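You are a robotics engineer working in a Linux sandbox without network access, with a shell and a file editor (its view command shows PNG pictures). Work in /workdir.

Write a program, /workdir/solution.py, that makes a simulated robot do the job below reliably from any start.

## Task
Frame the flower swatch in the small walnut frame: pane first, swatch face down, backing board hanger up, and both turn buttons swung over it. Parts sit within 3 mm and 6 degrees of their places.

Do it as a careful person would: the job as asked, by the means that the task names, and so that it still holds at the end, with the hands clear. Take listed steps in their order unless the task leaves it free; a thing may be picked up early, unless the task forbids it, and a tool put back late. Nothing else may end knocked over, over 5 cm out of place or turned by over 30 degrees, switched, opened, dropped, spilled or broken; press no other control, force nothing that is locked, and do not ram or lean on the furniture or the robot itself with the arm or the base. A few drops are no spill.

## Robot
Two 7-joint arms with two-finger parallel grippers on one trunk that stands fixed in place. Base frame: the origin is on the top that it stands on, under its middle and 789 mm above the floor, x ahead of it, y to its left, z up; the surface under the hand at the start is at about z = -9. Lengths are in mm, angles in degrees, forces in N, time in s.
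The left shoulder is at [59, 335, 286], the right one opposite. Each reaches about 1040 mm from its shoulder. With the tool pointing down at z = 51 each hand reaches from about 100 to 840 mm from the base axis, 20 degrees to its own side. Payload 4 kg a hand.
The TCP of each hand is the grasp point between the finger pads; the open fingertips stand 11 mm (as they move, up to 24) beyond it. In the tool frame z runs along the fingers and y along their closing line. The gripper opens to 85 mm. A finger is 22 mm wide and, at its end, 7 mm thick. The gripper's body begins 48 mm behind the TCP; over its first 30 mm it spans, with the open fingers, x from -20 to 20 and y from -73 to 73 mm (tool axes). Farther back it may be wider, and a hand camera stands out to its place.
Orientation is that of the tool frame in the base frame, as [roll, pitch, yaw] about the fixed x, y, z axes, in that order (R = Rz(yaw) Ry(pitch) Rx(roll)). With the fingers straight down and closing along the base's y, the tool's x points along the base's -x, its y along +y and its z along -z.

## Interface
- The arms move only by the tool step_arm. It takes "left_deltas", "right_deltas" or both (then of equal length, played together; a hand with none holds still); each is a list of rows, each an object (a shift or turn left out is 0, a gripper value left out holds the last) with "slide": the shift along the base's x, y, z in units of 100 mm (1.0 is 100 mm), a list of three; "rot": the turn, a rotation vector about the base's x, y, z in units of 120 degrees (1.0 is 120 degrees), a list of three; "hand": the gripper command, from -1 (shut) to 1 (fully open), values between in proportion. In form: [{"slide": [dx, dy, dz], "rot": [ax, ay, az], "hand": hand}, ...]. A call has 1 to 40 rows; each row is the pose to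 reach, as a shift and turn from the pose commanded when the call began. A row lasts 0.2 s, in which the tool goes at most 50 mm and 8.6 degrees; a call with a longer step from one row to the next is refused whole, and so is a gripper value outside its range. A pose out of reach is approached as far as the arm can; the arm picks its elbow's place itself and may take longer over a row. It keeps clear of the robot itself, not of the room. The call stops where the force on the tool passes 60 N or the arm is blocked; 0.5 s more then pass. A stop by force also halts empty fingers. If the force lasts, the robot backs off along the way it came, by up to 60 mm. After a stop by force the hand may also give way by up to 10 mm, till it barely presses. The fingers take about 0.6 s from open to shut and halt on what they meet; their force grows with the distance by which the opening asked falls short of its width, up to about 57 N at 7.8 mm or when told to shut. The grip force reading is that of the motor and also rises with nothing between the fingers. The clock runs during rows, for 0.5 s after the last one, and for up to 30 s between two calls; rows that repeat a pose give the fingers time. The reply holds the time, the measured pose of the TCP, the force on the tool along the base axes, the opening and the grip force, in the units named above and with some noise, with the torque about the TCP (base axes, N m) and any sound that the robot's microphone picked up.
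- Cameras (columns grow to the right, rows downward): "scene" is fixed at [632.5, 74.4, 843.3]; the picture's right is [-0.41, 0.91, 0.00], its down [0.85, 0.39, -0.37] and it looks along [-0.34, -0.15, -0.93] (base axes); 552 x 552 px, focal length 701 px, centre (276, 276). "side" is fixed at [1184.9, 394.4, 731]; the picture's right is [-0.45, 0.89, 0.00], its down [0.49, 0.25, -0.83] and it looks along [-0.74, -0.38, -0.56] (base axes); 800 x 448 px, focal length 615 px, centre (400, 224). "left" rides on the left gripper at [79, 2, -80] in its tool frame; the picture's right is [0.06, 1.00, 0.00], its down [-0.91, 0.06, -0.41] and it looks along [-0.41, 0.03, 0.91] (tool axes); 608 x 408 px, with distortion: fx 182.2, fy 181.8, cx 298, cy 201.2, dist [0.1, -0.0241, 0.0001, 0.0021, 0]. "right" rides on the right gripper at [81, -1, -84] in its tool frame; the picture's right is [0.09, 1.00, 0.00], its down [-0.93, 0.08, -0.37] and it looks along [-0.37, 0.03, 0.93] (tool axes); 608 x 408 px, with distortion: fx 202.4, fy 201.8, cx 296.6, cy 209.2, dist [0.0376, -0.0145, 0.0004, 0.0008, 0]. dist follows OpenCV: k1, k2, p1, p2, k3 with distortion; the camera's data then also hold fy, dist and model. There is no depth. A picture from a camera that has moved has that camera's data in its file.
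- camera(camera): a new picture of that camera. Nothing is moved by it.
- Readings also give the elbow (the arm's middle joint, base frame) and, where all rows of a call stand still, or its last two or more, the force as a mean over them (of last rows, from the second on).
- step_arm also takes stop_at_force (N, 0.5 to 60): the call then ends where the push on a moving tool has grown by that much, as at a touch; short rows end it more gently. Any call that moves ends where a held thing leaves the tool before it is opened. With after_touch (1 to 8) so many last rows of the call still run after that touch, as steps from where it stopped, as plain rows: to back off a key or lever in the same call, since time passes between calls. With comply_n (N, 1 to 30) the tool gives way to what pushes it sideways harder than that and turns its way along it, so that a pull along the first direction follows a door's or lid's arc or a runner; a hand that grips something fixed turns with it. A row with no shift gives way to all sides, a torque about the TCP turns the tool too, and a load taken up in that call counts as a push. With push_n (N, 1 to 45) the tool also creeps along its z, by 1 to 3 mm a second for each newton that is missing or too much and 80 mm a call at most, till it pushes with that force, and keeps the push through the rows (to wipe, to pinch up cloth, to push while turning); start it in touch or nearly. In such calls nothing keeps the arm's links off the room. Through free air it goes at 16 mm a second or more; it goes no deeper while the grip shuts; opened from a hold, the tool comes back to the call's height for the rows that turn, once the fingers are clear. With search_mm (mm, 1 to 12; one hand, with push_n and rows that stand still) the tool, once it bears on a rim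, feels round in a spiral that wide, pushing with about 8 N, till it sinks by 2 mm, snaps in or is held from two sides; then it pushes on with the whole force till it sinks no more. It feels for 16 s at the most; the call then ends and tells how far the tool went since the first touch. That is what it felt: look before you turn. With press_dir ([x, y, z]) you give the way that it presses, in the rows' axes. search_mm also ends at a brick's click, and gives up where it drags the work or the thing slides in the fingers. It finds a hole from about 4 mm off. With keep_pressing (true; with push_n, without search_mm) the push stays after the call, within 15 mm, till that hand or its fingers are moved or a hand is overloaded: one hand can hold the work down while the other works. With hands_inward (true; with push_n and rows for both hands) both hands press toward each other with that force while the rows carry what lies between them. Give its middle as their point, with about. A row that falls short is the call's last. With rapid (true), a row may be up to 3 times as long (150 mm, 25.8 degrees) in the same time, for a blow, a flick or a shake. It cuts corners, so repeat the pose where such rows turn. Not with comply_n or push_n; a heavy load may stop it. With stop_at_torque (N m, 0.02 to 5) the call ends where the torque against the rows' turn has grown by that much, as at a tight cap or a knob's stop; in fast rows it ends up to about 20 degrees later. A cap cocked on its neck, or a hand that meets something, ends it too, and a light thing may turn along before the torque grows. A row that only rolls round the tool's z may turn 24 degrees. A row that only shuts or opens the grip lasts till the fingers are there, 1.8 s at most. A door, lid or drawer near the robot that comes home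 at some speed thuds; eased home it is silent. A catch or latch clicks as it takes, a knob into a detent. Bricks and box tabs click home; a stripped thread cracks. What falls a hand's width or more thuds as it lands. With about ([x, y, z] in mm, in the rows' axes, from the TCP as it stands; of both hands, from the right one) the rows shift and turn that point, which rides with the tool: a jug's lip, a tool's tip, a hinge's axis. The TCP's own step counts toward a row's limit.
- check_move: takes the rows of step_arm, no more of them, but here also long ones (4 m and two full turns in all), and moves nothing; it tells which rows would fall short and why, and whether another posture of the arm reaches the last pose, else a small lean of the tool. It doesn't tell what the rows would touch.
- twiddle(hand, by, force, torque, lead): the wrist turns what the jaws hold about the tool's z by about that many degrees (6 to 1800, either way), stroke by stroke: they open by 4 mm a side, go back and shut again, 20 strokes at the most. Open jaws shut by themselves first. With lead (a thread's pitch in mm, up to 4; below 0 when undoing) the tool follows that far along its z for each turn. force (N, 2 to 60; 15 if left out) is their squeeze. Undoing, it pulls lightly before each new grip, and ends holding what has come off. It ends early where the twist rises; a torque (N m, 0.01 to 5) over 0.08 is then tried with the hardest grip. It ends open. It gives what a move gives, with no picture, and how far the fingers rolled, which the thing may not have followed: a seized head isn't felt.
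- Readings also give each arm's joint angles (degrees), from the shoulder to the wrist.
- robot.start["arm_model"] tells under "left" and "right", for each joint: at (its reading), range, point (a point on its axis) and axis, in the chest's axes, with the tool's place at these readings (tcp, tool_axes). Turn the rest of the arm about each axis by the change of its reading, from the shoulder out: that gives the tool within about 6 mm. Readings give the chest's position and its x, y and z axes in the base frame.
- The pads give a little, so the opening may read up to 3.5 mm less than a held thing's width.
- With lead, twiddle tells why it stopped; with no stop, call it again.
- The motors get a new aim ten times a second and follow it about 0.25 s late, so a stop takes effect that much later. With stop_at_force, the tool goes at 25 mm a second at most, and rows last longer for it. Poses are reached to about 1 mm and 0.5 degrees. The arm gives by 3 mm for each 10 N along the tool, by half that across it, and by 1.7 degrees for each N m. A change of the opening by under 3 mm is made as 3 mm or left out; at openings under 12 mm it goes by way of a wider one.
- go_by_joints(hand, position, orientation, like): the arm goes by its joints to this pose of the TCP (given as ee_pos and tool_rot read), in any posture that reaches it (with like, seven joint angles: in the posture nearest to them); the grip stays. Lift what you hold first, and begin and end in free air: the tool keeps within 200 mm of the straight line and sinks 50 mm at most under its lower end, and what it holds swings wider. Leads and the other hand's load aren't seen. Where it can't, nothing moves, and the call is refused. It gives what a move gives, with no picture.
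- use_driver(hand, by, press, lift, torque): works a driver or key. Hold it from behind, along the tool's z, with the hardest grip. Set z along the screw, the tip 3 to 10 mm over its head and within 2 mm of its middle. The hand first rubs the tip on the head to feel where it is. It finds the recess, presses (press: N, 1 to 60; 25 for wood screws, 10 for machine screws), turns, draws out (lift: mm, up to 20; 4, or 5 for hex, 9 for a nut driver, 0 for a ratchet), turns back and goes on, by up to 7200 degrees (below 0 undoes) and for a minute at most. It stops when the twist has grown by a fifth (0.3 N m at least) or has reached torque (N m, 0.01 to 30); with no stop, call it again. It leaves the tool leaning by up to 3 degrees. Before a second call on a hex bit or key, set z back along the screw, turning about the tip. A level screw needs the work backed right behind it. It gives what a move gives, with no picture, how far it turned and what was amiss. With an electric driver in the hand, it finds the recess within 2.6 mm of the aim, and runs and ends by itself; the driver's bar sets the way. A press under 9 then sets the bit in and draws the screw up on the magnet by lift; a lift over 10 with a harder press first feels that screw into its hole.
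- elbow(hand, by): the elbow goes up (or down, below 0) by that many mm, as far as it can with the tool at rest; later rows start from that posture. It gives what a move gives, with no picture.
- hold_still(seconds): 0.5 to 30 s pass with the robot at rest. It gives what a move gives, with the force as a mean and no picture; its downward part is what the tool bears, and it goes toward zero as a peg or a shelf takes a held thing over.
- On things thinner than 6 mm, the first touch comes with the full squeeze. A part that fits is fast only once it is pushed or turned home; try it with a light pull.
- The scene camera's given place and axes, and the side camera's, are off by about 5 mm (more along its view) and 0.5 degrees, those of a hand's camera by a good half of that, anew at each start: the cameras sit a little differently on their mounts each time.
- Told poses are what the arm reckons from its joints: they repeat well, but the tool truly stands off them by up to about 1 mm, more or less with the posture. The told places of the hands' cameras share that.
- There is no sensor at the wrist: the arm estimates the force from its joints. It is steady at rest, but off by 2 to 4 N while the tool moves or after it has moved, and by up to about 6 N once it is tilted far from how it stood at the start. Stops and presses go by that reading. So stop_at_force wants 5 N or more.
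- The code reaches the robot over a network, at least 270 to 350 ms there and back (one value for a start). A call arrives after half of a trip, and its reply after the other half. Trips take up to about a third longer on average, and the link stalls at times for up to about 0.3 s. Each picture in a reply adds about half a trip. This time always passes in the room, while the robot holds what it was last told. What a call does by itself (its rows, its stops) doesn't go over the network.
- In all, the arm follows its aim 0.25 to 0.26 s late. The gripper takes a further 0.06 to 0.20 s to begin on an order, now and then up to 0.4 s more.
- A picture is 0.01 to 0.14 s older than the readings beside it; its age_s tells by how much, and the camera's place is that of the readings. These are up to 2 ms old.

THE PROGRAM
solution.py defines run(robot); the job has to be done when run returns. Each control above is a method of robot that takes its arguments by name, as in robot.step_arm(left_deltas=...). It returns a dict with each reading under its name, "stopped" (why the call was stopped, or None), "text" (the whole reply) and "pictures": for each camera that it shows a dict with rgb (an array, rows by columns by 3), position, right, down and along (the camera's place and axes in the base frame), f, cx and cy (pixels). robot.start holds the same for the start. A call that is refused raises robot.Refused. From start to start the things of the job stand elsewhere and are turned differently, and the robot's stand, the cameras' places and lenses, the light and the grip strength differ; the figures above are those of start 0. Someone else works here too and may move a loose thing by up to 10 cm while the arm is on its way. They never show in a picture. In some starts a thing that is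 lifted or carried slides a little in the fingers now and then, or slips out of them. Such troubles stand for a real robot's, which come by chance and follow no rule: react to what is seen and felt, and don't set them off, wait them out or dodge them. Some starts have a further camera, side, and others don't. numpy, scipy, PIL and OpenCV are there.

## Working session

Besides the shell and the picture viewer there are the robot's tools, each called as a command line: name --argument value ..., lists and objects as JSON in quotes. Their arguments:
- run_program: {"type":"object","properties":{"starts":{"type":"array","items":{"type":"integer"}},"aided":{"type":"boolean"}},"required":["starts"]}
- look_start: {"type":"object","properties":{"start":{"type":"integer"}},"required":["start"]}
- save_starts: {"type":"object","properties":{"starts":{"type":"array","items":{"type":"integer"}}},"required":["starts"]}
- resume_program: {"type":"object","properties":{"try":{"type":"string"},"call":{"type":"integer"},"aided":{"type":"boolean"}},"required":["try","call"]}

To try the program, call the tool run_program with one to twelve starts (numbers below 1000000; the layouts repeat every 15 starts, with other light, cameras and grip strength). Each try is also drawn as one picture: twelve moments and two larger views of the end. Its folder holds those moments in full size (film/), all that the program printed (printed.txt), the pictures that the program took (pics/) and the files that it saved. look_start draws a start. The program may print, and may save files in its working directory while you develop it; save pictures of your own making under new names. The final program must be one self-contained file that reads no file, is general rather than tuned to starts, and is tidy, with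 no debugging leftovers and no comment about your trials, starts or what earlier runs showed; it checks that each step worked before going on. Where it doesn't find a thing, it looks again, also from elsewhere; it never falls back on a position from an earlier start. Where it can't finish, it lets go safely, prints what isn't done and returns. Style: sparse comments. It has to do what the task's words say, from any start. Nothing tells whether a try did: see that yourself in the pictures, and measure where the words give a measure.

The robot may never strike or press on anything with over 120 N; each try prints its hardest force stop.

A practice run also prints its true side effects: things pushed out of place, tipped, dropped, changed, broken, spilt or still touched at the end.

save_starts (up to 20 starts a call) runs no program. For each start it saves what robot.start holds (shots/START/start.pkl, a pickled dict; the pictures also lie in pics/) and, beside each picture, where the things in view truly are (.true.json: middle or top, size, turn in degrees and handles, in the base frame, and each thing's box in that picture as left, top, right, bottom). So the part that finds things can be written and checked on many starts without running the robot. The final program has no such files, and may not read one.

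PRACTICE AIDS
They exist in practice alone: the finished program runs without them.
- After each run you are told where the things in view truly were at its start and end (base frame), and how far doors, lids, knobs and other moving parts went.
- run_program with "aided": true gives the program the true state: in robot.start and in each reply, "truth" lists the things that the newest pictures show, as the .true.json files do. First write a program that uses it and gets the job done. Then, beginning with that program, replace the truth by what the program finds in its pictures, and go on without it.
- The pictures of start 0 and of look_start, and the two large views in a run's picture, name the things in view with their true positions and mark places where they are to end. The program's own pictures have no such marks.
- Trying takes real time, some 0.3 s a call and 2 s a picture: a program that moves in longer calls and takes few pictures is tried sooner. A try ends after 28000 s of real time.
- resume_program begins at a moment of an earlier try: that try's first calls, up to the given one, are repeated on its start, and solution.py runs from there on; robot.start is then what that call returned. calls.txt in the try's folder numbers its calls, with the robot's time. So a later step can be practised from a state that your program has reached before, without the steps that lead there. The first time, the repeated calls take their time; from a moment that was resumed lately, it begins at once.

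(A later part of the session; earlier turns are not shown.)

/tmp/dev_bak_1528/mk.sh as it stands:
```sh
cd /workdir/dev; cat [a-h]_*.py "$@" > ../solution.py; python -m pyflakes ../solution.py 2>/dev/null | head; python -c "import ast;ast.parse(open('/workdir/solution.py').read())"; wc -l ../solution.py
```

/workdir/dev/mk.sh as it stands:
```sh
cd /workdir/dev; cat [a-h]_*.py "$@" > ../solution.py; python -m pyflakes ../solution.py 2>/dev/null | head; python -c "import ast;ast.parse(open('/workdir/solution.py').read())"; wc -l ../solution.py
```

View /tmp/m.png

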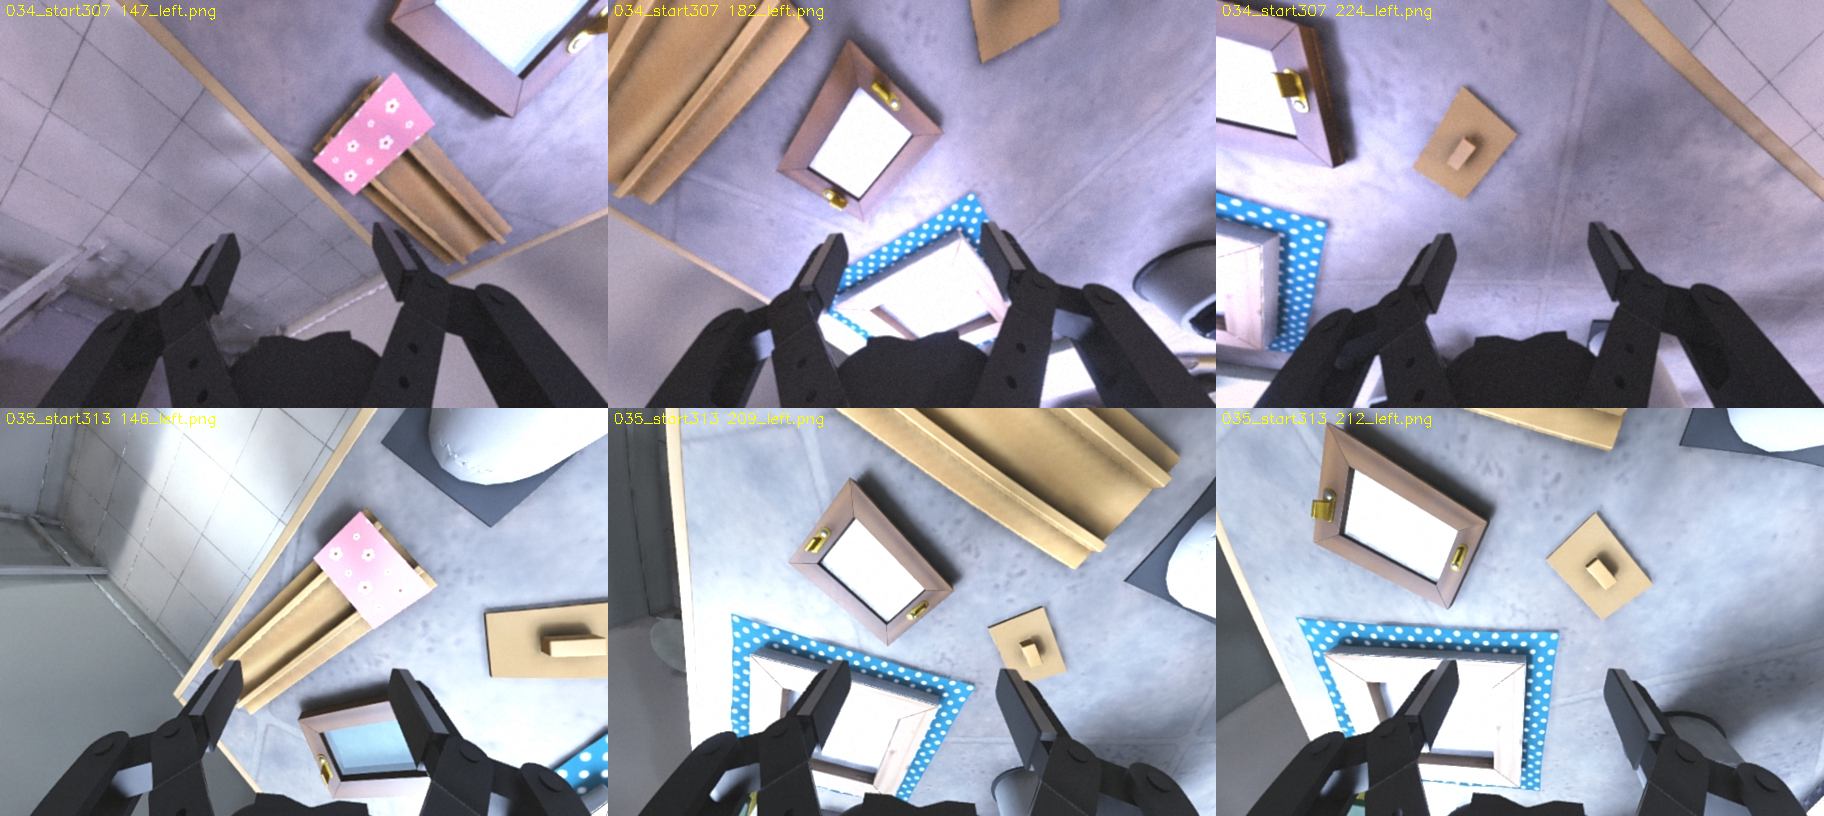

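run_program --starts '[10500,21301,32102,43203,54004,65105,76206,87007,98108,109210,210311,321013]'

```text
start 10500: the program ran to its end; ended at 965 s after 455 calls; force stops 0; side effects: none; picture: runs/036_start10500/film.png
truly, at the start (base frame, mm): small walnut frame middle [413.0, 30.0, -2.0], turned -134.0 degrees; acrylic pane middle [581.0, -33.0, 7.0], turned -33.0 degrees; flower swatch middle [440.0, -157.0, 8.0], turned 131.0 degrees; backing board middle [582.0, -38.0, 15.0], turned 75.0 degrees; left turn button middle [443.0, 75.0, 9.0], turned to 0.0 degrees (shut 90.0, open 0.0); pen pot middle [278.0, -240.0, 40.0], turned 163.0 degrees; small canvas middle [277.0, 166.0, 0.0], turned 48.0 degrees; ribbed rest middle [508.0, -98.0, -1.0], turned 41.0 degrees; right turn button middle [384.0, -14.0, 9.0], turned to 0.0 degrees (shut 90.0, open 0.0); teal dotted cotton middle [277.0, 167.0, -9.0], its own corners [[287.0, -27.0, -9.0], [469.0, 173.0, -9.0], [269.0, 357.0, -9.0], [87.0, 157.0, -8.0]], 100% lying open
truly, at the end (base frame, mm): small walnut frame middle [414.0, 29.0, -2.0], turned -132.0 degrees; acrylic pane middle [414.0, 28.0, -4.0], turned -133.0 degrees; flower swatch middle [414.0, 30.0, -2.0], turned 47.0 degrees; backing board middle [414.0, 30.0, 7.0], turned -132.0 degrees; pen pot middle [278.0, -240.0, 40.0], turned 163.0 degrees; small canvas middle [277.0, 166.0, 0.0], turned 48.0 degrees; teal dotted cotton middle [277.0, 167.0, -9.0], its own corners [[287.0, -27.0, -9.0], [469.0, 173.0, -9.0], [269.0, 357.0, -9.0], [87.0, 157.0, -8.0]], 100% lying open; sponge middle [188.0, 390.0, 7.0]; left turn button middle [442.0, 61.0, 9.0], turned to 83.1 degrees (shut 90.0, open 0.0);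 right turn button middle [386.0, -2.0, 9.0], turned to 89.4 degrees (shut 90.0, open 0.0)
truly, parts that move: left turn button turns from 90 (shut) to 0 (open) degrees: 0 at the start, 0 to 83.1 on the way, 83.1 at the end; right turn button turns from 90 (shut) to 0 (open) degrees: 0 at the start, 0 to 89.4 on the way, 89.4 at the end
Trying again: a pose was out of reach
The swatch is framed.

start 21301: the program ran to its end; ended at 481 s after 261 calls; force stops 0; side effects: none; picture: runs/036_start21301/film.png
truly, at the start (base frame, mm): small walnut frame middle [399.0, -21.0, 1.0], turned -127.0 degrees; acrylic pane middle [553.0, -7.0, 11.0], turned -25.0 degrees; flower swatch middle [456.0, -144.0, 12.0], turned 146.0 degrees; backing board middle [345.0, 71.0, 2.0], turned 46.0 degrees; left turn button middle [423.0, 28.0, 13.0], turned to 0.0 degrees (shut 90.0, open 0.0); pen pot middle [285.0, -262.0, 44.0], turned -125.0 degrees; right turn button middle [375.0, -70.0, 13.0], turned to 0.0 degrees (shut 90.0, open 0.0); small canvas middle [259.0, 178.0, 3.0], turned 52.0 degrees; teal dotted cotton middle [259.0, 179.0, -5.0], its own corners [[283.0, -14.0, -5.0], [449.0, 199.0, -5.0], [237.0, 368.0, -5.0], [70.0, 155.0, -5.0]], 100% lying open; ribbed rest middle [502.0, -76.0, 2.0], turned 56.0 degrees
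truly, at the end (base frame, mm): small walnut frame middle [400.0, -19.0, 1.0], turned -129.0 degrees; acrylic pane middle [400.0, -19.0, 0.0], turned -129.0 degrees; flower swatch middle [400.0, -19.0, 2.0], turned -129.0 degrees; backing board middle [400.0, -19.0, 11.0], turned 52.0 degrees; pen pot middle [285.0, -262.0, 44.0], turned -125.0 degrees; small canvas middle [259.0, 178.0, 3.0], turned 52.0 degrees; teal dotted cotton middle [259.0, 179.0, -5.0], its own corners [[283.0, -14.0, -5.0], [449.0, 199.0, -5.0], [237.0, 368.0, -5.0], [70.0, 155.0, -5.0]], 100% lying open; ribbed rest middle [501.0, -77.0, 2.0], turned 56.0 degrees; right turn button middle [372.0, -53.0, 13.0], turned to 90.9 degrees (shut 90.0, open 0.0); sponge middle [130.0, 443.0, 11.0]; left turn button middle [427.0, 14.0, 13.0], turned to 91.0 degrees (shut 90.0, open 0.0)
truly, parts that move: left turn button turns from 90 (shut) to 0 (open) degrees: 0 at the start, 0 to 91 on the way, 91 at the end; right turn button turns from 90 (shut) to 0 (open) degrees: 0 at the start, 0 to 90.9 on the way, 90.9 at the end
The swatch is framed.

start 32102: the program ran to its end; ended at 437 s after 216 calls; force stops 0; side effects: none; picture: runs/036_start32102/film.png
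truly, at the start (base frame, mm): small walnut frame middle [385.0, -15.0, 7.0], turned 39.0 degrees; acrylic pane middle [494.0, -95.0, 18.0], turned -48.0 degrees; flower swatch middle [341.0, -183.0, 19.0], turned 120.0 degrees; backing board middle [358.0, -21.0, 22.0], turned -19.0 degrees; ribbed rest middle [419.0, -137.0, 9.0], turned 30.0 degrees; right turn button middle [421.0, 27.0, 19.0], turned to 0.0 degrees (shut 90.0, open 0.0); left turn button middle [350.0, -57.0, 19.0], turned to 0.0 degrees (shut 90.0, open 0.0); small canvas middle [202.0, 159.0, 8.0], turned 34.0 degrees; teal dotted cotton middle [203.0, 160.0, 0.0], its own corners [[165.0, -31.0, 0.0], [390.0, 120.0, 0.0], [240.0, 346.0, 0.0], [15.0, 195.0, 1.0]], 100% lying open
truly, at the end (base frame, mm): small walnut frame middle [390.0, -15.0, 7.0], turned 42.0 degrees; acrylic pane middle [391.0, -14.0, 5.0], turned 42.0 degrees; flower swatch middle [391.0, -15.0, 8.0], turned 42.0 degrees; backing board middle [391.0, -14.0, 16.0], turned 42.0 degrees; sponge middle [196.0, 437.0, 16.0]; small canvas middle [202.0, 159.0, 8.0], turned 34.0 degrees; teal dotted cotton middle [203.0, 160.0, 0.0], its own corners [[165.0, -31.0, 0.0], [390.0, 120.0, 0.0], [240.0, 346.0, 0.0], [15.0, 195.0, 1.0]], 100% lying open; right turn button middle [423.0, 14.0, 19.0], turned to 88.7 degrees (shut 90.0, open 0.0); ribbed rest middle [420.0, -138.0, 9.0], turned 30.0 degrees
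truly, parts that move: right turn button turns from 90 (shut) to 0 (open) degrees: 0 at the start, 0 to 88.7 on the way, 88.7 at the end; left turn button turns from 90 (shut) to 0 (open) degrees: 0 at the start, 0 to 88.1 on the way, 88.1 at the end
The swatch is framed.

start 43203: the program ran to its end; ended at 578 s after 290 calls; force stops 0; side effects: none; picture: runs/036_start43203/film.png
truly, at the start (base frame, mm): small walnut frame middle [286.0, -50.0, 5.0], turned 63.0 degrees; acrylic pane middle [529.0, -29.0, 14.0], turned 127.0 degrees; flower swatch middle [377.0, -141.0, 15.0], turned 127.0 degrees; backing board middle [491.0, 18.0, 16.0], turned 37.0 degrees; right turn button middle [301.0, 4.0, 17.0], turned to 0.0 degrees (shut 90.0, open 0.0); ribbed rest middle [452.0, -84.0, 6.0], turned 37.0 degrees; small canvas middle [215.0, 177.0, 6.0], turned 46.0 degrees; teal dotted cotton middle [215.0, 178.0, -2.0], its own corners [[218.0, -16.0, -2.0], [406.0, 178.0, -2.0], [212.0, 368.0, -2.0], [24.0, 174.0, -1.0]], 100% lying open; left turn button middle [271.0, -103.0, 17.0], turned to 0.0 degrees (shut 90.0, open 0.0); pen pot middle [230.0, -286.0, 47.0], turned -75.0 degrees
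truly, at the end (base frame, mm): small walnut frame middle [288.0, -49.0, 5.0], turned 63.0 degrees; acrylic pane middle [288.0, -50.0, 3.0], turned 63.0 degrees; flower swatch middle [288.0, -49.0, 6.0], turned 63.0 degrees; backing board middle [288.0, -49.0, 14.0], turned 63.0 degrees; pen pot middle [230.0, -286.0, 47.0], turned -75.0 degrees; small canvas middle [215.0, 177.0, 6.0], turned 46.0 degrees; teal dotted cotton middle [215.0, 178.0, -2.0], its own corners [[218.0, -16.0, -2.0], [406.0, 178.0, -2.0], [212.0, 368.0, -2.0], [24.0, 174.0, -1.0]], 100% lying open; sponge middle [125.0, 438.0, 14.0]
truly, parts that move: right turn button turns from 90 (shut) to 0 (open) degrees: 0 at the start, 0 to 90 on the way, 90 at the end; left turn button turns from 90 (shut) to 0 (open) degrees: 0 at the start, 0 to 90.1 on the way, 90.1 at the end
Trying again: stopped in row 12 (left hand): the held thing left the tool; the commanded pose is now the measured one
The swatch is framed.

start 54004: the program ran to its end; ended at 457 s after 215 calls; force stops 0; side effects: none; picture: runs/036_start54004/film.png
truly, at the start (base frame, mm): small walnut frame middle [357.0, -182.0, 3.0], turned 18.0 degrees; acrylic pane middle [378.0, -309.0, 15.0], turned 103.0 degrees; flower swatch middle [213.0, -303.0, 15.0], turned 88.0 degrees; backing board middle [378.0, -226.0, 18.0], turned 85.0 degrees; right turn button middle [401.0, -157.0, 14.0], turned to 0.0 degrees (shut 90.0, open 0.0); left turn button middle [312.0, -206.0, 14.0], turned to 0.0 degrees (shut 90.0, open 0.0); small canvas middle [262.0, 22.0, 5.0], turned 14.0 degrees; teal dotted cotton middle [263.0, 23.0, -3.0], its own corners [[162.0, -143.0, -3.0], [425.0, -80.0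, -3.0], [363.0, 184.0, -3.0], [100.0, 121.0, -3.0]], 100% lying open; ribbed rest middle [297.0, -305.0, 5.0], turned -2.0 degrees; sponge middle [342.0, 242.0, 13.0]
truly, at the end (base frame, mm): small walnut frame middle [359.0, -184.0, 3.0], turned 18.0 degrees; acrylic pane middle [360.0, -183.0, 1.0], turned -162.0 degrees; flower swatch middle [360.0, -184.0, 4.0], turned 18.0 degrees; backing board middle [360.0, -184.0, 12.0], turned -162.0 degrees; sponge middle [342.0, 242.0, 13.0]; ribbed rest middle [296.0, -306.0, 5.0], turned -2.0 degrees
truly, parts that move: right turn button turns from 90 (shut) to 0 (open) degrees: 0 at the start, 0 to 90 on the way, 90 at the end; left turn button turns from 90 (shut) to 0 (open) degrees: 0 at the start, 0 to 89.2 on the way, 89.2 at the end
The swatch is framed.

start 65105: the program ran to its end; ended at 502 s after 243 calls; force stops 0; side effects: none; picture: runs/036_start65105/film.png
truly, at the start (base frame, mm): small walnut frame middle [359.0, -95.0, 6.0], turned 39.0 degrees; acrylic pane middle [496.0, -143.0, 15.0], turned 132.0 degrees; flower swatch middle [346.0, -237.0, 15.0], turned 122.0 degrees; backing board middle [420.0, -222.0, 22.0], turned -150.0 degrees; pen pot middle [248.0, -332.0, 48.0], turned 59.0 degrees; right turn button middle [394.0, -52.0, 18.0], turned to 0.0 degrees (shut 90.0, open 0.0); ribbed rest middle [424.0, -189.0, 6.0], turned 32.0 degrees; left turn button middle [323.0, -137.0, 18.0], turned to 0.0 degrees (shut 90.0, open 0.0); small canvas middle [255.0, 106.0, 8.0], turned 37.0 degrees; teal dotted cotton middle [255.0, 107.0, -1.0], its own corners [[228.0, -85.0, -1.0], [444.0, 77.0, -1.0], [282.0, 295.0, -1.0], [66.0, 133.0, 0.0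]], 100% lying open
truly, at the end (base frame, mm): small walnut frame middle [359.0, -93.0, 6.0], turned 39.0 degrees; acrylic pane middle [360.0, -92.0, 4.0], turned -141.0 degrees; flower swatch middle [360.0, -93.0, 7.0], turned 39.0 degrees; backing board middle [360.0, -93.0, 15.0], turned -142.0 degrees; pen pot middle [248.0, -332.0, 48.0], turned 59.0 degrees; ribbed rest middle [419.0, -192.0, 6.0], turned 32.0 degrees; small canvas middle [255.0, 106.0, 8.0], turned 37.0 degrees; teal dotted cotton middle [255.0, 107.0, -1.0], its own corners [[228.0, -85.0, -1.0], [444.0, 77.0, -1.0], [282.0, 295.0, -1.0], [66.0, 133.0, 0.0]], 100% lying open; left turn button middle [326.0, -121.0, 18.0], turned to 89.4 degrees (shut 90.0, open 0.0)
truly, parts that move: right turn button turns from 90 (shut) to 0 (open) degrees: 0 at the start, 0 to 90.5 on the way, 90.5 at the end; left turn button turns from 90 (shut) to 0 (open) degrees: 0 at the start, 0 to 89.4 on the way, 89.4 at the end
The swatch is framed.

start 76206: the program ran to its end; ended at 386 s after 186 calls; force stops 0; side effects: none; picture: runs/036_start76206/film.png
truly, at the start (base frame, mm): small walnut frame middle [373.0, -105.0, 5.0], turned 29.0 degrees; acrylic pane middle [457.0, -243.0, 17.0], turned 102.0 degrees; flower swatch middle [272.0, -273.0, 17.0], turned 100.0 degrees; backing board middle [200.0, -326.0, 6.0], turned 106.0 degrees; right turn button middle [416.0, -67.0, 18.0], turned to 0.0 degrees (shut 90.0, open 0.0); left turn button middle [329.0, -142.0, 18.0], turned to 0.0 degrees (shut 90.0, open 0.0); ribbed rest middle [362.0, -257.0, 7.0], turned 10.0 degrees; small canvas middle [245.0, 78.0, 7.0], turned 19.0 degrees; teal dotted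 cotton middle [246.0, 79.0, -1.0], its own corners [[159.0, -95.0, -1.0], [415.0, -10.0, -1.0], [331.0, 248.0, -1.0], [75.0, 163.0, -1.0]], 100% lying open
truly, at the end (base frame, mm): small walnut frame middle [371.0, -106.0, 5.0], turned 29.0 degrees; acrylic pane middle [371.0, -106.0, 4.0], turned 29.0 degrees; flower swatch middle [371.0, -105.0, 6.0], turned -150.0 degrees; backing board middle [372.0, -106.0, 15.0], turned 30.0 degrees; sponge middle [278.0, 386.0, 15.0]; small canvas middle [245.0, 78.0, 7.0], turned 19.0 degrees; ribbed rest middle [362.0, -257.0, 7.0], turned 10.0 degrees; teal dotted cotton middle [246.0, 79.0, -1.0], its own corners [[159.0, -95.0, -1.0], [415.0, -10.0, -1.0], [331.0, 248.0, -1.0], [75.0, 163.0, -1.0]], 100% lying open
truly, parts that move: right turn button turns from 90 (shut) to 0 (open) degrees: 0 at the start, 0 to 89.8 on the way, 89.7 at the end; left turn button turns from 90 (shut) to 0 (open) degrees: 0 at the start, 0 to 90.4 on the way, 90.2 at the end
The swatch is framed.

start 87007: the program ran to its end; ended at 426 s after 215 calls; force stops 0; side effects: none; picture: runs/036_start87007/film.png
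truly, at the start (base frame, mm): small walnut frame middle [424.0, 17.0, 3.0], turned -105.0 degrees; acrylic pane middle [603.0, 111.0, 12.0], turned -28.0 degrees; flower swatch middle [525.0, -36.0, 13.0], turned 153.0 degrees; backing board middle [554.0, 124.0, 18.0], turned 139.0 degrees; right turn button middle [420.0, -36.0, 14.0], turned to 0.0 degrees (shut 90.0, open 0.0); left turn button middle [428.0, 69.0, 14.0], turned to 0.0 degrees (shut 90.0, open 0.0); small canvas middle [251.0, 196.0, 5.0], turned 61.0 degrees; teal dotted cotton middle [251.0, 197.0, -3.0], its own corners [[304.0, 10.0, -3.0], [436.0, 245.0, -3.0], [201.0, 380.0, -3.0], [68.0, 144.0, -3.0]], 100% lying open; ribbed rest middle [562.0, 37.0, 4.0], turned 63.0 degrees
truly, at the end (base frame, mm): small walnut frame middle [423.0, 18.0, 3.0], turned -103.0 degrees; acrylic pane middle [423.0, 19.0, 1.0], turned -103.0 degrees; flower swatch middle [423.0, 19.0, 4.0], turned 77.0 degrees; backing board middle [423.0, 19.0, 12.0], turned 77.0 degrees; small canvas middle [251.0, 196.0, 5.0], turned 61.0 degrees; teal dotted cotton middle [251.0, 197.0, -3.0], its own corners [[304.0, 10.0, -3.0], [436.0, 245.0, -3.0], [201.0, 380.0, -3.0], [68.0, 144.0, -3.0]], 100% lying open; left turn button middle [432.0, 59.0, 14.0], turned to 90.1 degrees (shut 90.0, open 0.0); ribbed rest middle [562.0, 37.0, 4.0], turned 63.0 degrees; right turn button middle [414.0, -23.0, 14.0], turned to 87.4 degrees (shut 90.0, open 0.0)
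truly, parts that move: right turn button turns from 90 (shut) to 0 (open) degrees: 0 at the start, 0 to 87.4 on the way, 87.4 at the end; left turn button turns from 90 (shut) to 0 (open) degrees: 0 at the start, 0 to 90.1 on the way, 90.1 at the end
The swatch is framed.

start 98108: the program ran to its end; ended at 466 s after 240 calls; force stops 0; side effects: none; picture: runs/036_start98108/film.png
truly, at the start (base frame, mm): small walnut frame middle [365.0, 25.0, 6.0], turned 36.0 degrees; acrylic pane middle [561.0, -2.0, 18.0], turned -58.0 degrees; flower swatch middle [416.0, -90.0, 18.0], turned 122.0 degrees; backing board middle [295.0, 14.0, 19.0], turned -92.0 degrees; pen pot middle [280.0, -212.0, 48.0], turned 171.0 degrees; ribbed rest middle [486.0, -46.0, 8.0], turned 32.0 degrees; left turn button middle [329.0, -14.0, 17.0], turned to 0.0 degrees (shut 90.0, open 0.0); right turn button middle [402.0, 64.0, 17.0], turned to 0.0 degrees (shut 90.0, open 0.0); small canvas middle [246.0, 189.0, 8.0], turned 42.0 degrees; teal dotted cotton middle [246.0, 190.0, 0.0], its own corners [[236.0, -4.0, 0.0], [437.0, 178.0, 0.0], [256.0, 380.0, 0.0], [56.0, 199.0, 0.0]], 100% lying open
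truly, at the end (base frame, mm): small walnut frame middle [363.0, 31.0, 6.0], turned 40.0 degrees; acrylic pane middle [363.0, 31.0, 4.0], turned -141.0 degrees; flower swatch middle [363.0, 31.0, 7.0], turned -140.0 degrees; backing board middle [363.0, 31.0, 15.0], turned -139.0 degrees; pen pot middle [280.0, -212.0, 48.0], turned 171.0 degrees; small canvas middle [246.0, 189.0, 8.0], turned 42.0 degrees; teal dotted cotton middle [246.0, 190.0, 0.0], its own corners [[236.0, -4.0, 0.0], [437.0, 178.0, 0.0], [256.0, 380.0, 0.0], [56.0, 199.0, 0.0]], 100% lying open; right turn button middle [395.0, 58.0, 17.0], turned to 88.7 degrees (shut 90.0, open 0.0); sponge middle [144.0, 429.0, 15.0]; ribbed rest middle [486.0, -46.0, 8.0], turned 32.0 degrees; left turn button middle [330.0, 3.0, 17.0], turned to 87.8 degrees (shut 90.0, open 0.0)
truly, parts that move: left turn button turns from 90 (shut) to 0 (open) degrees: 0 at the start, 0 to 87.8 on the way, 87.8 at the end; right turn button turns from 90 (shut) to 0 (open) degrees: 0 at the start, 0 to 88.7 on the way, 88.7 at the end
The swatch is framed.

start 109210: the program ran to its end; ended at 689 s after 336 calls; force stops 0; side effects: none; picture: runs/036_start109210/film.png
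truly, at the start (base frame, mm): small walnut frame middle [341.0, -26.0, 5.0], turned 33.0 degrees; acrylic pane middle [466.0, -104.0, 15.0], turned 118.0 degrees; flower swatch middle [308.0, -184.0, 15.0], turned 117.0 degrees; backing board middle [431.0, -151.0, 22.0], turned 47.0 degrees; right turn button middle [382.0, 13.0, 17.0], turned to 0.0 degrees (shut 90.0, open 0.0); left turn button middle [301.0, -65.0, 17.0], turned to 0.0 degrees (shut 90.0, open 0.0); ribbed rest middle [386.0, -144.0, 6.0], turned 27.0 degrees; small canvas middle [189.0, 157.0, 6.0], turned 35.0 degrees; teal dotted cotton middle [189.0, 157.0, -1.0], its own corners [[154.0, -34.0, -1.0], [377.0, 120.0, -1.0], [225.0, 344.0, -1.0], [2.0, 191.0, -1.0]], 100% lying open
truly, at the end (base frame, mm): small walnut frame middle [341.0, -27.0, 5.0], turned 33.0 degrees; acrylic pane middle [341.0, -27.0, 4.0], turned -147.0 degrees; flower swatch middle [342.0, -27.0, 6.0], turned 34.0 degrees; backing board middle [341.0, -26.0, 15.0], turned 33.0 degrees; small canvas middle [189.0, 157.0, 6.0], turned 35.0 degrees; teal dotted cotton middle [189.0, 157.0, -1.0], its own corners [[154.0, -34.0, -1.0], [377.0, 120.0, -1.0], [225.0, 344.0, -1.0], [2.0, 191.0, -1.0]], 100% lying open; sponge middle [127.0, 440.0, 15.0]; ribbed rest middle [388.0, -151.0, 6.0], turned 28.0 degrees; right turn button middle [379.0, -3.0, 17.0], turned to 90.0 degrees (shut 90.0, open 0.0)
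truly, parts that move: right turn button turns from 90 (shut) to 0 (open) degrees: 0 at the start, 0 to 90.1 on the way, 90 at the end; left turn button turns from 90 (shut) to 0 (open) degrees: 0 at the start, 0 to 89.4 on the way, 89.4 at the end
Trying again: stopped in row 11 (left hand): the held thing left the tool; the commanded pose is now the measured one
Trying again: stopped in row 6 (left hand): the held thing left the tool; the commanded pose is now the measured one
Trying again: the frame is no longer in sight
The swatch is framed.

start 210311: the program ran to its end; ended at 483 s after 245 calls; force stops 0; side effects: none; picture: runs/036_start210311/film.png
truly, at the start (base frame, mm): small walnut frame middle [389.0, 51.0, 5.0], turned 53.0 degrees; acrylic pane middle [503.0, -55.0, 17.0], turned -57.0 degrees; flower swatch middle [361.0, -154.0, 17.0], turned 126.0 degrees; backing board middle [407.0, 19.0, 18.0], turned -104.0 degrees; ribbed rest middle [430.0, -103.0, 7.0], turned 36.0 degrees; left turn button middle [367.0, 5.0, 16.0], turned to 0.0 degrees (shut 90.0, open 0.0); pen pot middle [229.0, -254.0, 48.0], turned -73.0 degrees; right turn button middle [411.0, 97.0, 16.0], turned to 0.0 degrees (shut 90.0, open 0.0); small canvas middle [229.0, 187.0, 8.0], turned 40.0 degrees; teal dotted cotton middle [229.0, 187.0, -1.0], its own corners [[211.0, -6.0, -1.0], [420.0, 166.0, -1.0], [249.0, 377.0, -1.0], [40.0, 205.0, 0.0]], 100% lying open
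truly, at the end (base frame, mm): small walnut frame middle [391.0, 54.0, 5.0], turned 54.0 degrees; acrylic pane middle [391.0, 53.0, 4.0], turned 54.0 degrees; flower swatch middle [390.0, 53.0, 6.0], turned -125.0 degrees; backing board middle [391.0, 53.0, 14.0], turned -126.0 degrees; right turn button middle [414.0, 87.0, 16.0], turned to 89.6 degrees (shut 90.0, open 0.0); pen pot middle [229.0, -254.0, 48.0], turned -73.0 degrees; small canvas middle [229.0, 187.0, 8.0], turned 40.0 degrees; teal dotted cotton middle [229.0, 187.0, -1.0], its own corners [[211.0, -6.0, -1.0], [420.0, 166.0, -1.0], [249.0, 377.0, -1.0], [40.0, 205.0, 0.0]], 100% lying open; left turn button middle [367.0, 21.0, 16.0], turned to 88.7 degrees (shut 90.0, open 0.0)
truly, parts that move: left turn button turns from 90 (shut) to 0 (open) degrees: 0 at the start, 0 to 88.7 on the way, 88.7 at the end; right turn button turns from 90 (shut) to 0 (open) degrees: 0 at the start, 0 to 89.6 on the way, 89.6 at the end
Trying again: the frame is no longer in sight
The swatch is framed.

start 321013: the program ran to its end; ended at 576 s after 280 calls; force stops 0; side effects: none; picture: runs/036_start321013/film.png
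truly, at the start (base frame, mm): small walnut frame middle [308.0, -204.0, 5.0], turned -22.0 degrees; acrylic pane middle [362.0, -340.0, 15.0], turned -111.0 degrees; flower swatch middle [189.0, -321.0, 15.0], turned 84.0 degrees; backing board middle [312.0, -285.0, 20.0], turned -38.0 degrees; ribbed rest middle [276.0, -331.0, 6.0], turned -6.0 degrees; right turn button middle [357.0, -213.0, 15.0], turned to 0.0 degrees (shut 90.0, open 0.0); small canvas middle [283.0, 20.0, 6.0], turned 6.0 degrees; teal dotted cotton middle [284.0, 20.0, -1.0], its own corners [[161.0, -130.0, -1.0], [430.0, -103.0, -1.0], [405.0, 167.0, -1.0], [136.0, 140.0, -1.0]], 100% lying open; sponge middle [392.0, 222.0, 15.0]; left turn button middle [258.0, -194.0, 15.0], turned to 0.0 degrees (shut 90.0, open 0.0)
truly, at the end (base frame, mm): small walnut frame middle [314.0, -200.0, 5.0], turned -23.0 degrees; acrylic pane middle [314.0, -200.0, 3.0], turned -22.0 degrees; flower swatch middle [315.0, -200.0, 5.0], turned -23.0 degrees; backing board middle [315.0, -200.0, 13.0], turned -23.0 degrees; sponge middle [392.0, 222.0, 15.0]; ribbed rest middle [272.0, -330.0, 6.0], turned -6.0 degrees; small canvas middle [283.0, 20.0, 6.0], turned 6.0 degrees; right turn button middle [351.0, -216.0, 15.0], turned to 90.6 degrees (shut 90.0, open 0.0)
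truly, parts that move: right turn button turns from 90 (shut) to 0 (open) degrees: 0 at the start, 0 to 90.6 on the way, 90.6 at the end; left turn button turns from 90 (shut) to 0 (open) degrees: 0 at the start, 0 to 88.8 on the way, 88.8 at the end
Trying again: stopped in row 19 (left hand): the held thing left the tool; the commanded pose is now the measured one
The swatch is framed.
```

```bash
cd /workdir/runs && for r in 035_start325 035_start328; do echo == $r; grep -n -i -B6 -A3 "left the tool" $r/calls.txt | cut -c1-200 | head -30; ls $r/pics | grep png | tr '\n' ' ' | cut -c200-900; echo; done; head -12 035_start325/calls.txt | cut -c1-200
```

```text
== 035_start325
37_left.png 040_left.png 043_left.png 046_left.png 051_left.png 061_left.png 069_scene.png 073_right.png 075_right.png 079_right.png 081_right.png 086_right.png 095_right.png 102_right.png 109_right.png 111_right.png 117_left.png 120_left.png 124_left.png 139_left.png 142_left.png 145_left.png 147_left.png 154_right.png 164_right.png 167_right.png 170_right.png 172_right.png 177_right.png 187_right.png 203_right.png 205_right.png 209_left.png 211_left.png 216_left.png 224_left.png 232_left.png 238_left.png 246_left.png 248_left.png 252_left.png 264_left.png 266_left.png 270_left.png 282_left.png 284_left.png 288_left.png 300_left.png 302_left.png 306_left.png 318_left.png 320_left.png 

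== 035_start328
35_left.png 038_left.png 041_left.png 044_left.png 049_left.png 058_left.png 065_scene.png 070_left.png 072_left.png 076_left.png 078_left.png 084_right.png 087_right.png 089_right.png 092_right.png 094_right.png 096_right.png 099_right.png 101_right.png 103_right.png 105_right.png 110_right.png 119_right.png 123_right.png 126_right.png 133_left.png 135_left.png 141_left.png 143_left.png 149_right.png 164_left.png 166_left.png 174_left.png 176_left.png 179_left.png 181_left.png 193_right.png 203_right.png 219_left.png 221_left.png 224_left.png 226_left.png 231_left.png 239_left.png 247_left.png 253_left.png 259_left.png 267_left.png 269_left.png 273_left.png 285_left.png 287_left.png 291_left

1 5.2 s step_arm
2 11.9 s step_arm
3 18.8 s go_by_joints
4 19.1 s camera
5 23.8 s check_move
6 27.4 s step_arm
7 27.7 s camera
8 30.3 s step_arm
9 30.6 s camera
10 33.1 s step_arm
11 33.5 s camera
12 36.0 s step_arm
```

```bash
cd /workdir/dev && python3 strip.py '036_*'; ls ../runs/036_start10500/pics | grep png | tr '\n' ' ' | sed 's/.png//g'
```

```text
000_left 000_right 000_scene 000_side 005_scene 009_right 011_right 014_right 016_right 019_right 021_right 024_right 026_right 029_right 031_right 039_right 041_right 046_right 048_right 051_right 053_right 056_right 058_right 061_right 063_right 065_right 068_right 072_right 075_right 079_right 088_right 095_scene 101_right 103_right 105_right 108_right 110_right 112_right 114_right 117_right 119_right 121_right 125_right 127_right 131_right 133_right 138_right 147_right 154_right 157_right 164_right 167_right 170_right 172_right 177_right 187_right 203_right 205_right 208_right 210_right 215_right 225_right 228_right 235_right 238_right 255_right 257_right 263_left 271_left 274_left 279_left 286_left 292_left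 299_left 301_left 307_right 315_right 323_right 329_right 331_right 338_right 340_right 346_left 354_left 357_left 365_left 371_left 378_right 380_right 386_left 394_left 401_left 409_left 411_left 415_left 426_left 429_left 436_right 448_right 450_right 454_right 465_right 467_right 472_right 483_left 485_left 489_left 501_left 503_left 
```

View /tmp/s.png

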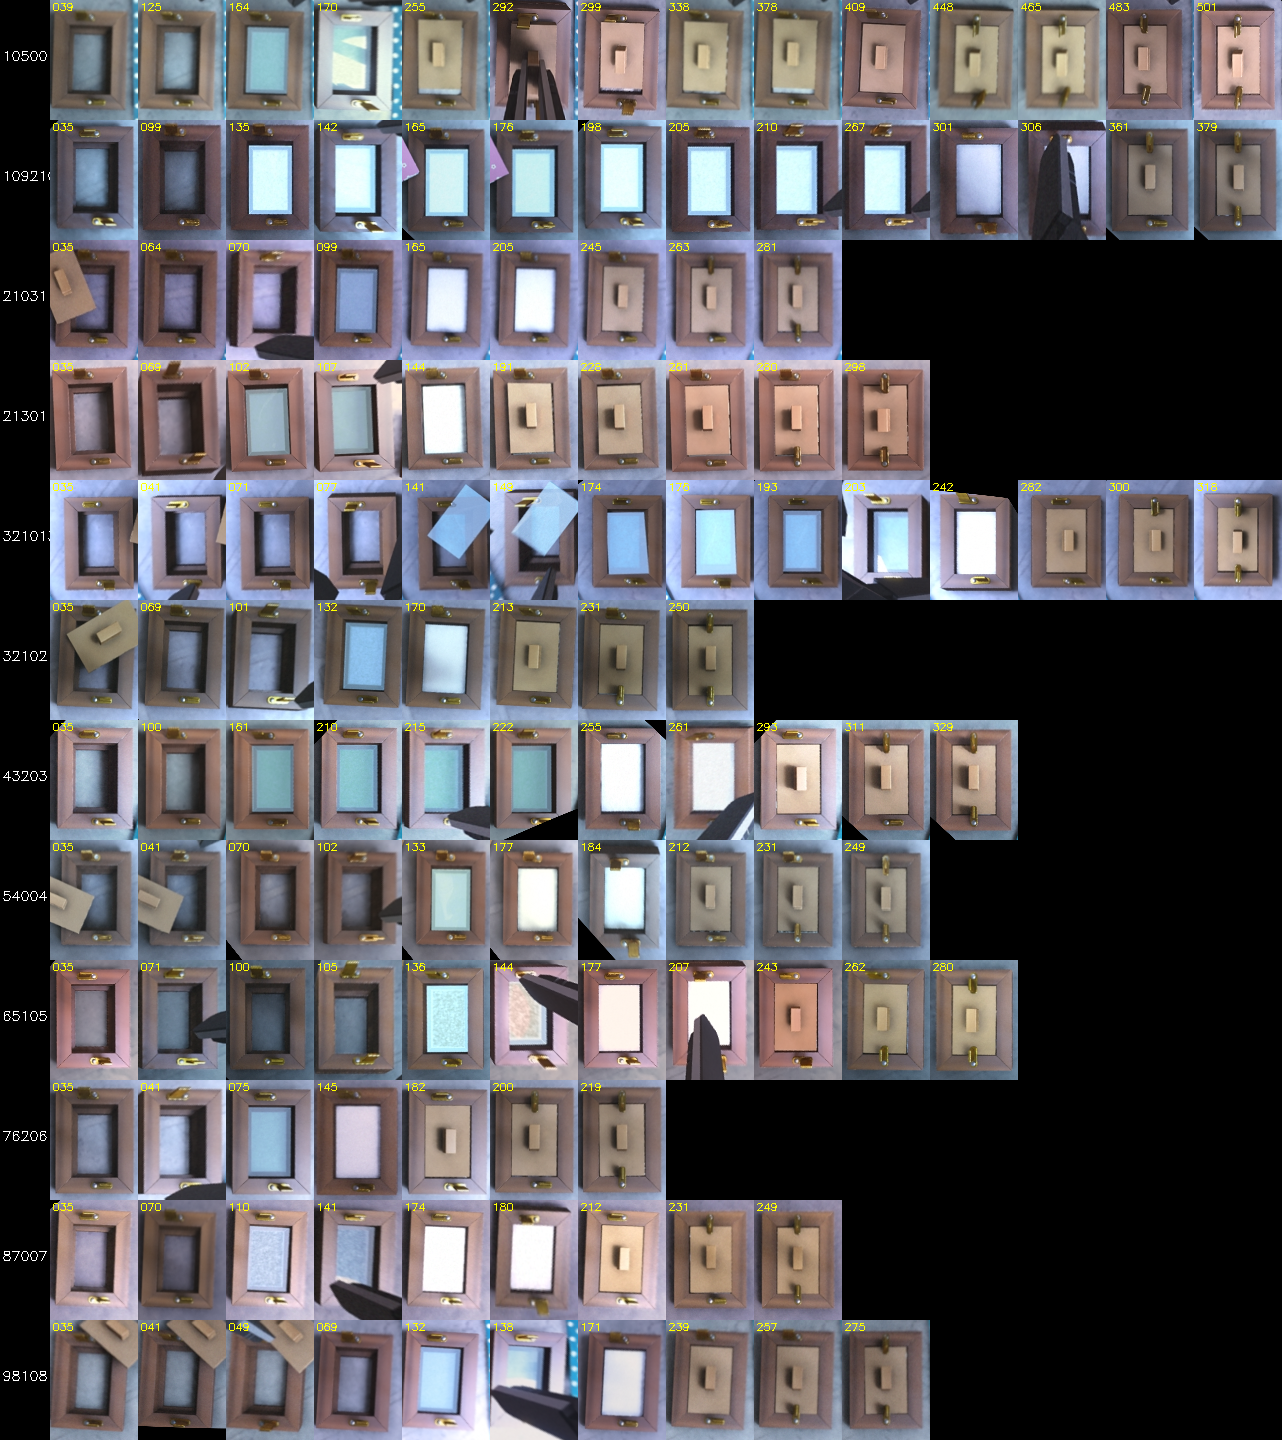

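View /workdir/runs/036_start10500/film.png

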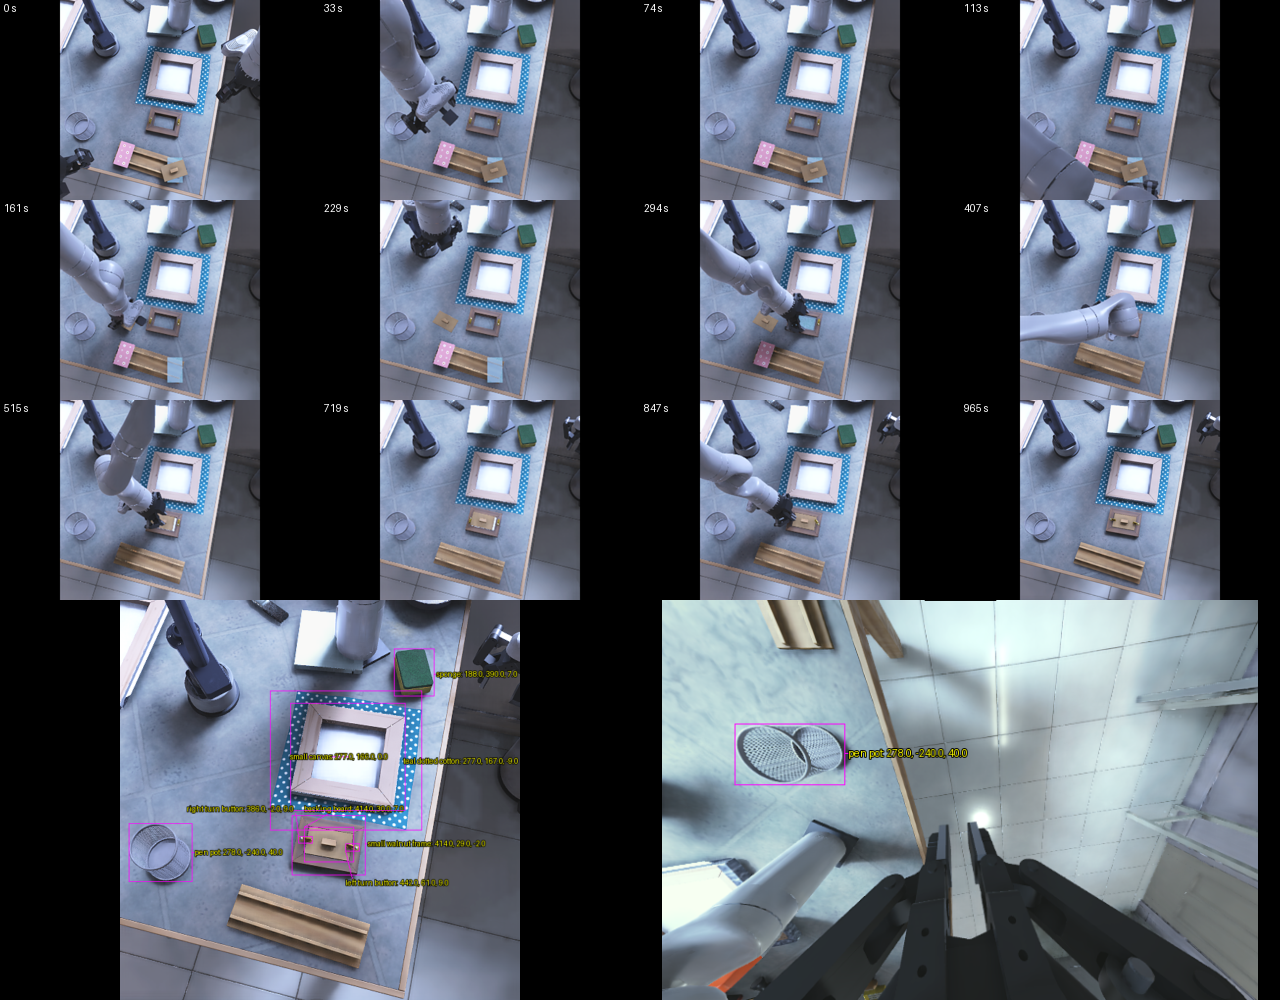

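```bash
cd /workdir/dev && sh mk.sh y_spy.py && cat y_spy.py && cat sm.sh
```

```text
1690 ../solution.py

import pickle,time,builtins,traceback
NAMES=dict(frame='small walnut frame',pane='acrylic pane',swatch='flower swatch',board='backing board',rest='ribbed rest')
np.set_printoptions(precision=1,suppress=True,linewidth=200)
class Spy:
    def __init__(s,r):
        s.r=r; s.start=r.start; s.Refused=r.Refused; s.T={}; s.log=[]; s.f=open('trace.txt','w'); s.last={}; s.upd(r.start); s.stack=['']; s.job=None
    def upd(s,rep):
        for t in rep.get('truth') or []:
            o=s.T.get(t['name']); s.T[t['name']]=t
            if o and any(o.get(k)!=t.get(k) for k in('centre','yaw','foot_top_z')) and 'button' not in t['name']: s.say('      ~',t['name'].split()[-1],t['centre'],t.get('yaw'),t.get('tilt'),t.get('foot_top_z'))
        s.last.update({k:v for k,v in rep.items() if k not in('pictures','truth')})
    def say(s,*a): builtins.print(*a,file=s.f,flush=True)
    def __getattr__(s,n):
        def call(**kw):
            try: rep=getattr(s.r,n)(**kw)
            except s.Refused as e: s.say('  ',n,'REFUSED',e); raise
            h='left' if 'left_deltas' in kw else 'right'; tag='/'.join(s.stack[-2:])
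            extra=[l[:200] for l in rep['text'].split('\n') if not l.startswith(('left_','right_','time_s','chest','stops so')) and 'joints allow' not in l]
            if n=='step_arm': s.say('  ',s.stack[-1],h[0],len(kw[h+'_deltas']),'t',rep['time_s'],rep[h+'_ee_pos'],'F',rep[h+'_force'],'o',rep[h+'_opening'],rep[h+'_grasp_force'],np.round(rep[h+'_joint angles']).astype(int),*extra)
            elif n=='go_by_joints': s.say('# unwind',kw['hand'],s.last[kw['hand']+'_joint angles'],rep[kw['hand']+'_joint angles'],*extra)
            elif n!='camera': s.say('  ',n,h[0],len(kw.get(h+'_deltas',[])),*extra)
            s.upd(rep)
            if n=='camera': s.say('   pic',len(s.log),kw['camera'],tag); s.log.append(dict(tag=tag,cam=kw['camera'],pic=rep['pictures'][kw['camera']],last=dict(s.last),truth=dict(s.T),known={k:tuple(v) for k,v in s.job.known.items()},scale=s.job.scale,table=s.job.table,tall=s.job.tall))
            return rep
        return call
def err(n,P,H=None):
    t=SPY.T.get(NAMES[n])
    if not t: return pos(P)
    s=(SPY.T[NAMES['frame']]['size'][0]+SPY.T[NAMES['frame']]['size'][1])/221.8; h={'frame':-13.7,'pane':2,'swatch':2.7,'board':14.1,'rest':-t['size'][2]/s}[n]*s
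    e=apply(P,Z*h/2)-[*t['centre'][:2],(t['centre'][2]+sum(t['foot_top_z']))/3]
    if H is not None: e=apply(turn(-Z*yaw_of(H)),e)
    return f"err{e} yaw{wrap(yaw_of(P)-t['yaw'],180):.1f} tilt{tilt_of(P):.1f}/{t['tilt']}"
def spy(name,after=None):
    f=getattr(Job,name)
    def g(self,*a,**k):
        SPY.stack.append(name+''.join(':'+x for x in a if isinstance(x,str) and x in NAMES))
        try: r=f(self,*a,**k)
        finally: tag=SPY.stack.pop()
        if after:
            try: SPY.say('#',len(SPY.log)-1,tag,*after(self,r,*a))
            except Exception as e: SPY.say('# spy',repr(e))
        return r
    setattr(Job,name,g)
def _find(j,r,n):
    o=[f'sup{j.known[n].support:.2f} s{j.known[n].scale:.3f}',err(n,r)]
    if n=='frame': o+=[np.round(j.buttons),[t['now'] for t in SPY.T.values() if 'button' in t['name']]]
    if n in PARTS and gap(r,j.seat(n))[0]<40: p=inv(j.seat(n))@r; o+=['REL',pos(p),f'{wrap(yaw_of(p),180):.1f} {tilt_of(p):.1f}']
    return o
def _pinched(j,r,arm,n,*a):
    t=SPY.T.get(NAMES[n])
    return [arm.opening,t and apply(inv(arm.pose),t['centre'])-Z*(tip_reach(3)+j.width/2)]
spy('find',_find); spy('survey',lambda j,r,n:[list(j.known)]); spy('map_tall_things',lambda j,r,p:[len(j.tall),len(p),p.mean(0)])
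spy('approach',lambda j,r,arm,n,*a:[arm.name]); spy('in_hand',lambda j,r,arm,n,*a:[err(n,r,arm.pose)])
spy('frame_in',lambda j,r,*a:[f"sup{r.support:.2f}",err('frame',r.pose,j.working.pose)])
spy('take',lambda j,r,*a:[f'cost{r[1].cost:.1f} lean{180-tilt_of(r[1].pose):.0f} floor{r[1].on_floor} w{r[1].width:.1f} o{j.hold[1]} sq{r[1].squeeze:.1f}',apply(r[1].pose,Z*tip_reach(r[1].width))])
spy('refresh_rest',lambda j,r,s:[f"sup{j.known['rest'].support:.2f}",err('rest',j.known['rest'].pose,j.known['rest'].pose)])
spy('scoop_up',lambda j,r,arm,n,s:[s.slope,s.side,round(s.depth,1),round(s.offset,1),s.lean,arm.name]); spy('pinched',_pinched)
for n in('nudge','lay_in','drop_in','set_down','back_off','right_board','regrip','drag_clear'): spy(n,lambda *a:[])
spy('swing_button',lambda j,r,*e:[e,np.round(j.buttons),[t['now'] for t in SPY.T.values() if 'button' in t['name']]])
def print(*a): builtins.print(*[str(x)[:110] for x in a]); SPY.say('# !!!!',len(SPY.log)-1,*a)
def run(robot):
    global SPY
    for c in('left','right','scene'):
        if c not in robot.start['pictures']: robot.start['pictures'][c]=robot.camera(camera=c)['pictures'][c]
    SPY=Spy(robot); j=SPY.job=Job(SPY)
    try: variant(j); j.run()
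    except Exception: builtins.print(traceback.format_exc()[-700:])
    finally: pickle.dump(SPY.log,open('log.pkl','wb')); SPY.say('# end',SPY.last['time_s'])
def variant(j): pass
# usage: sm.sh runprefix pattern
for d in /workdir/runs/$1*; do echo "== ${d##*/}"; grep '^#' $d/trace.txt | grep -E "$2" | cut -c3-${3:-150}; done
```

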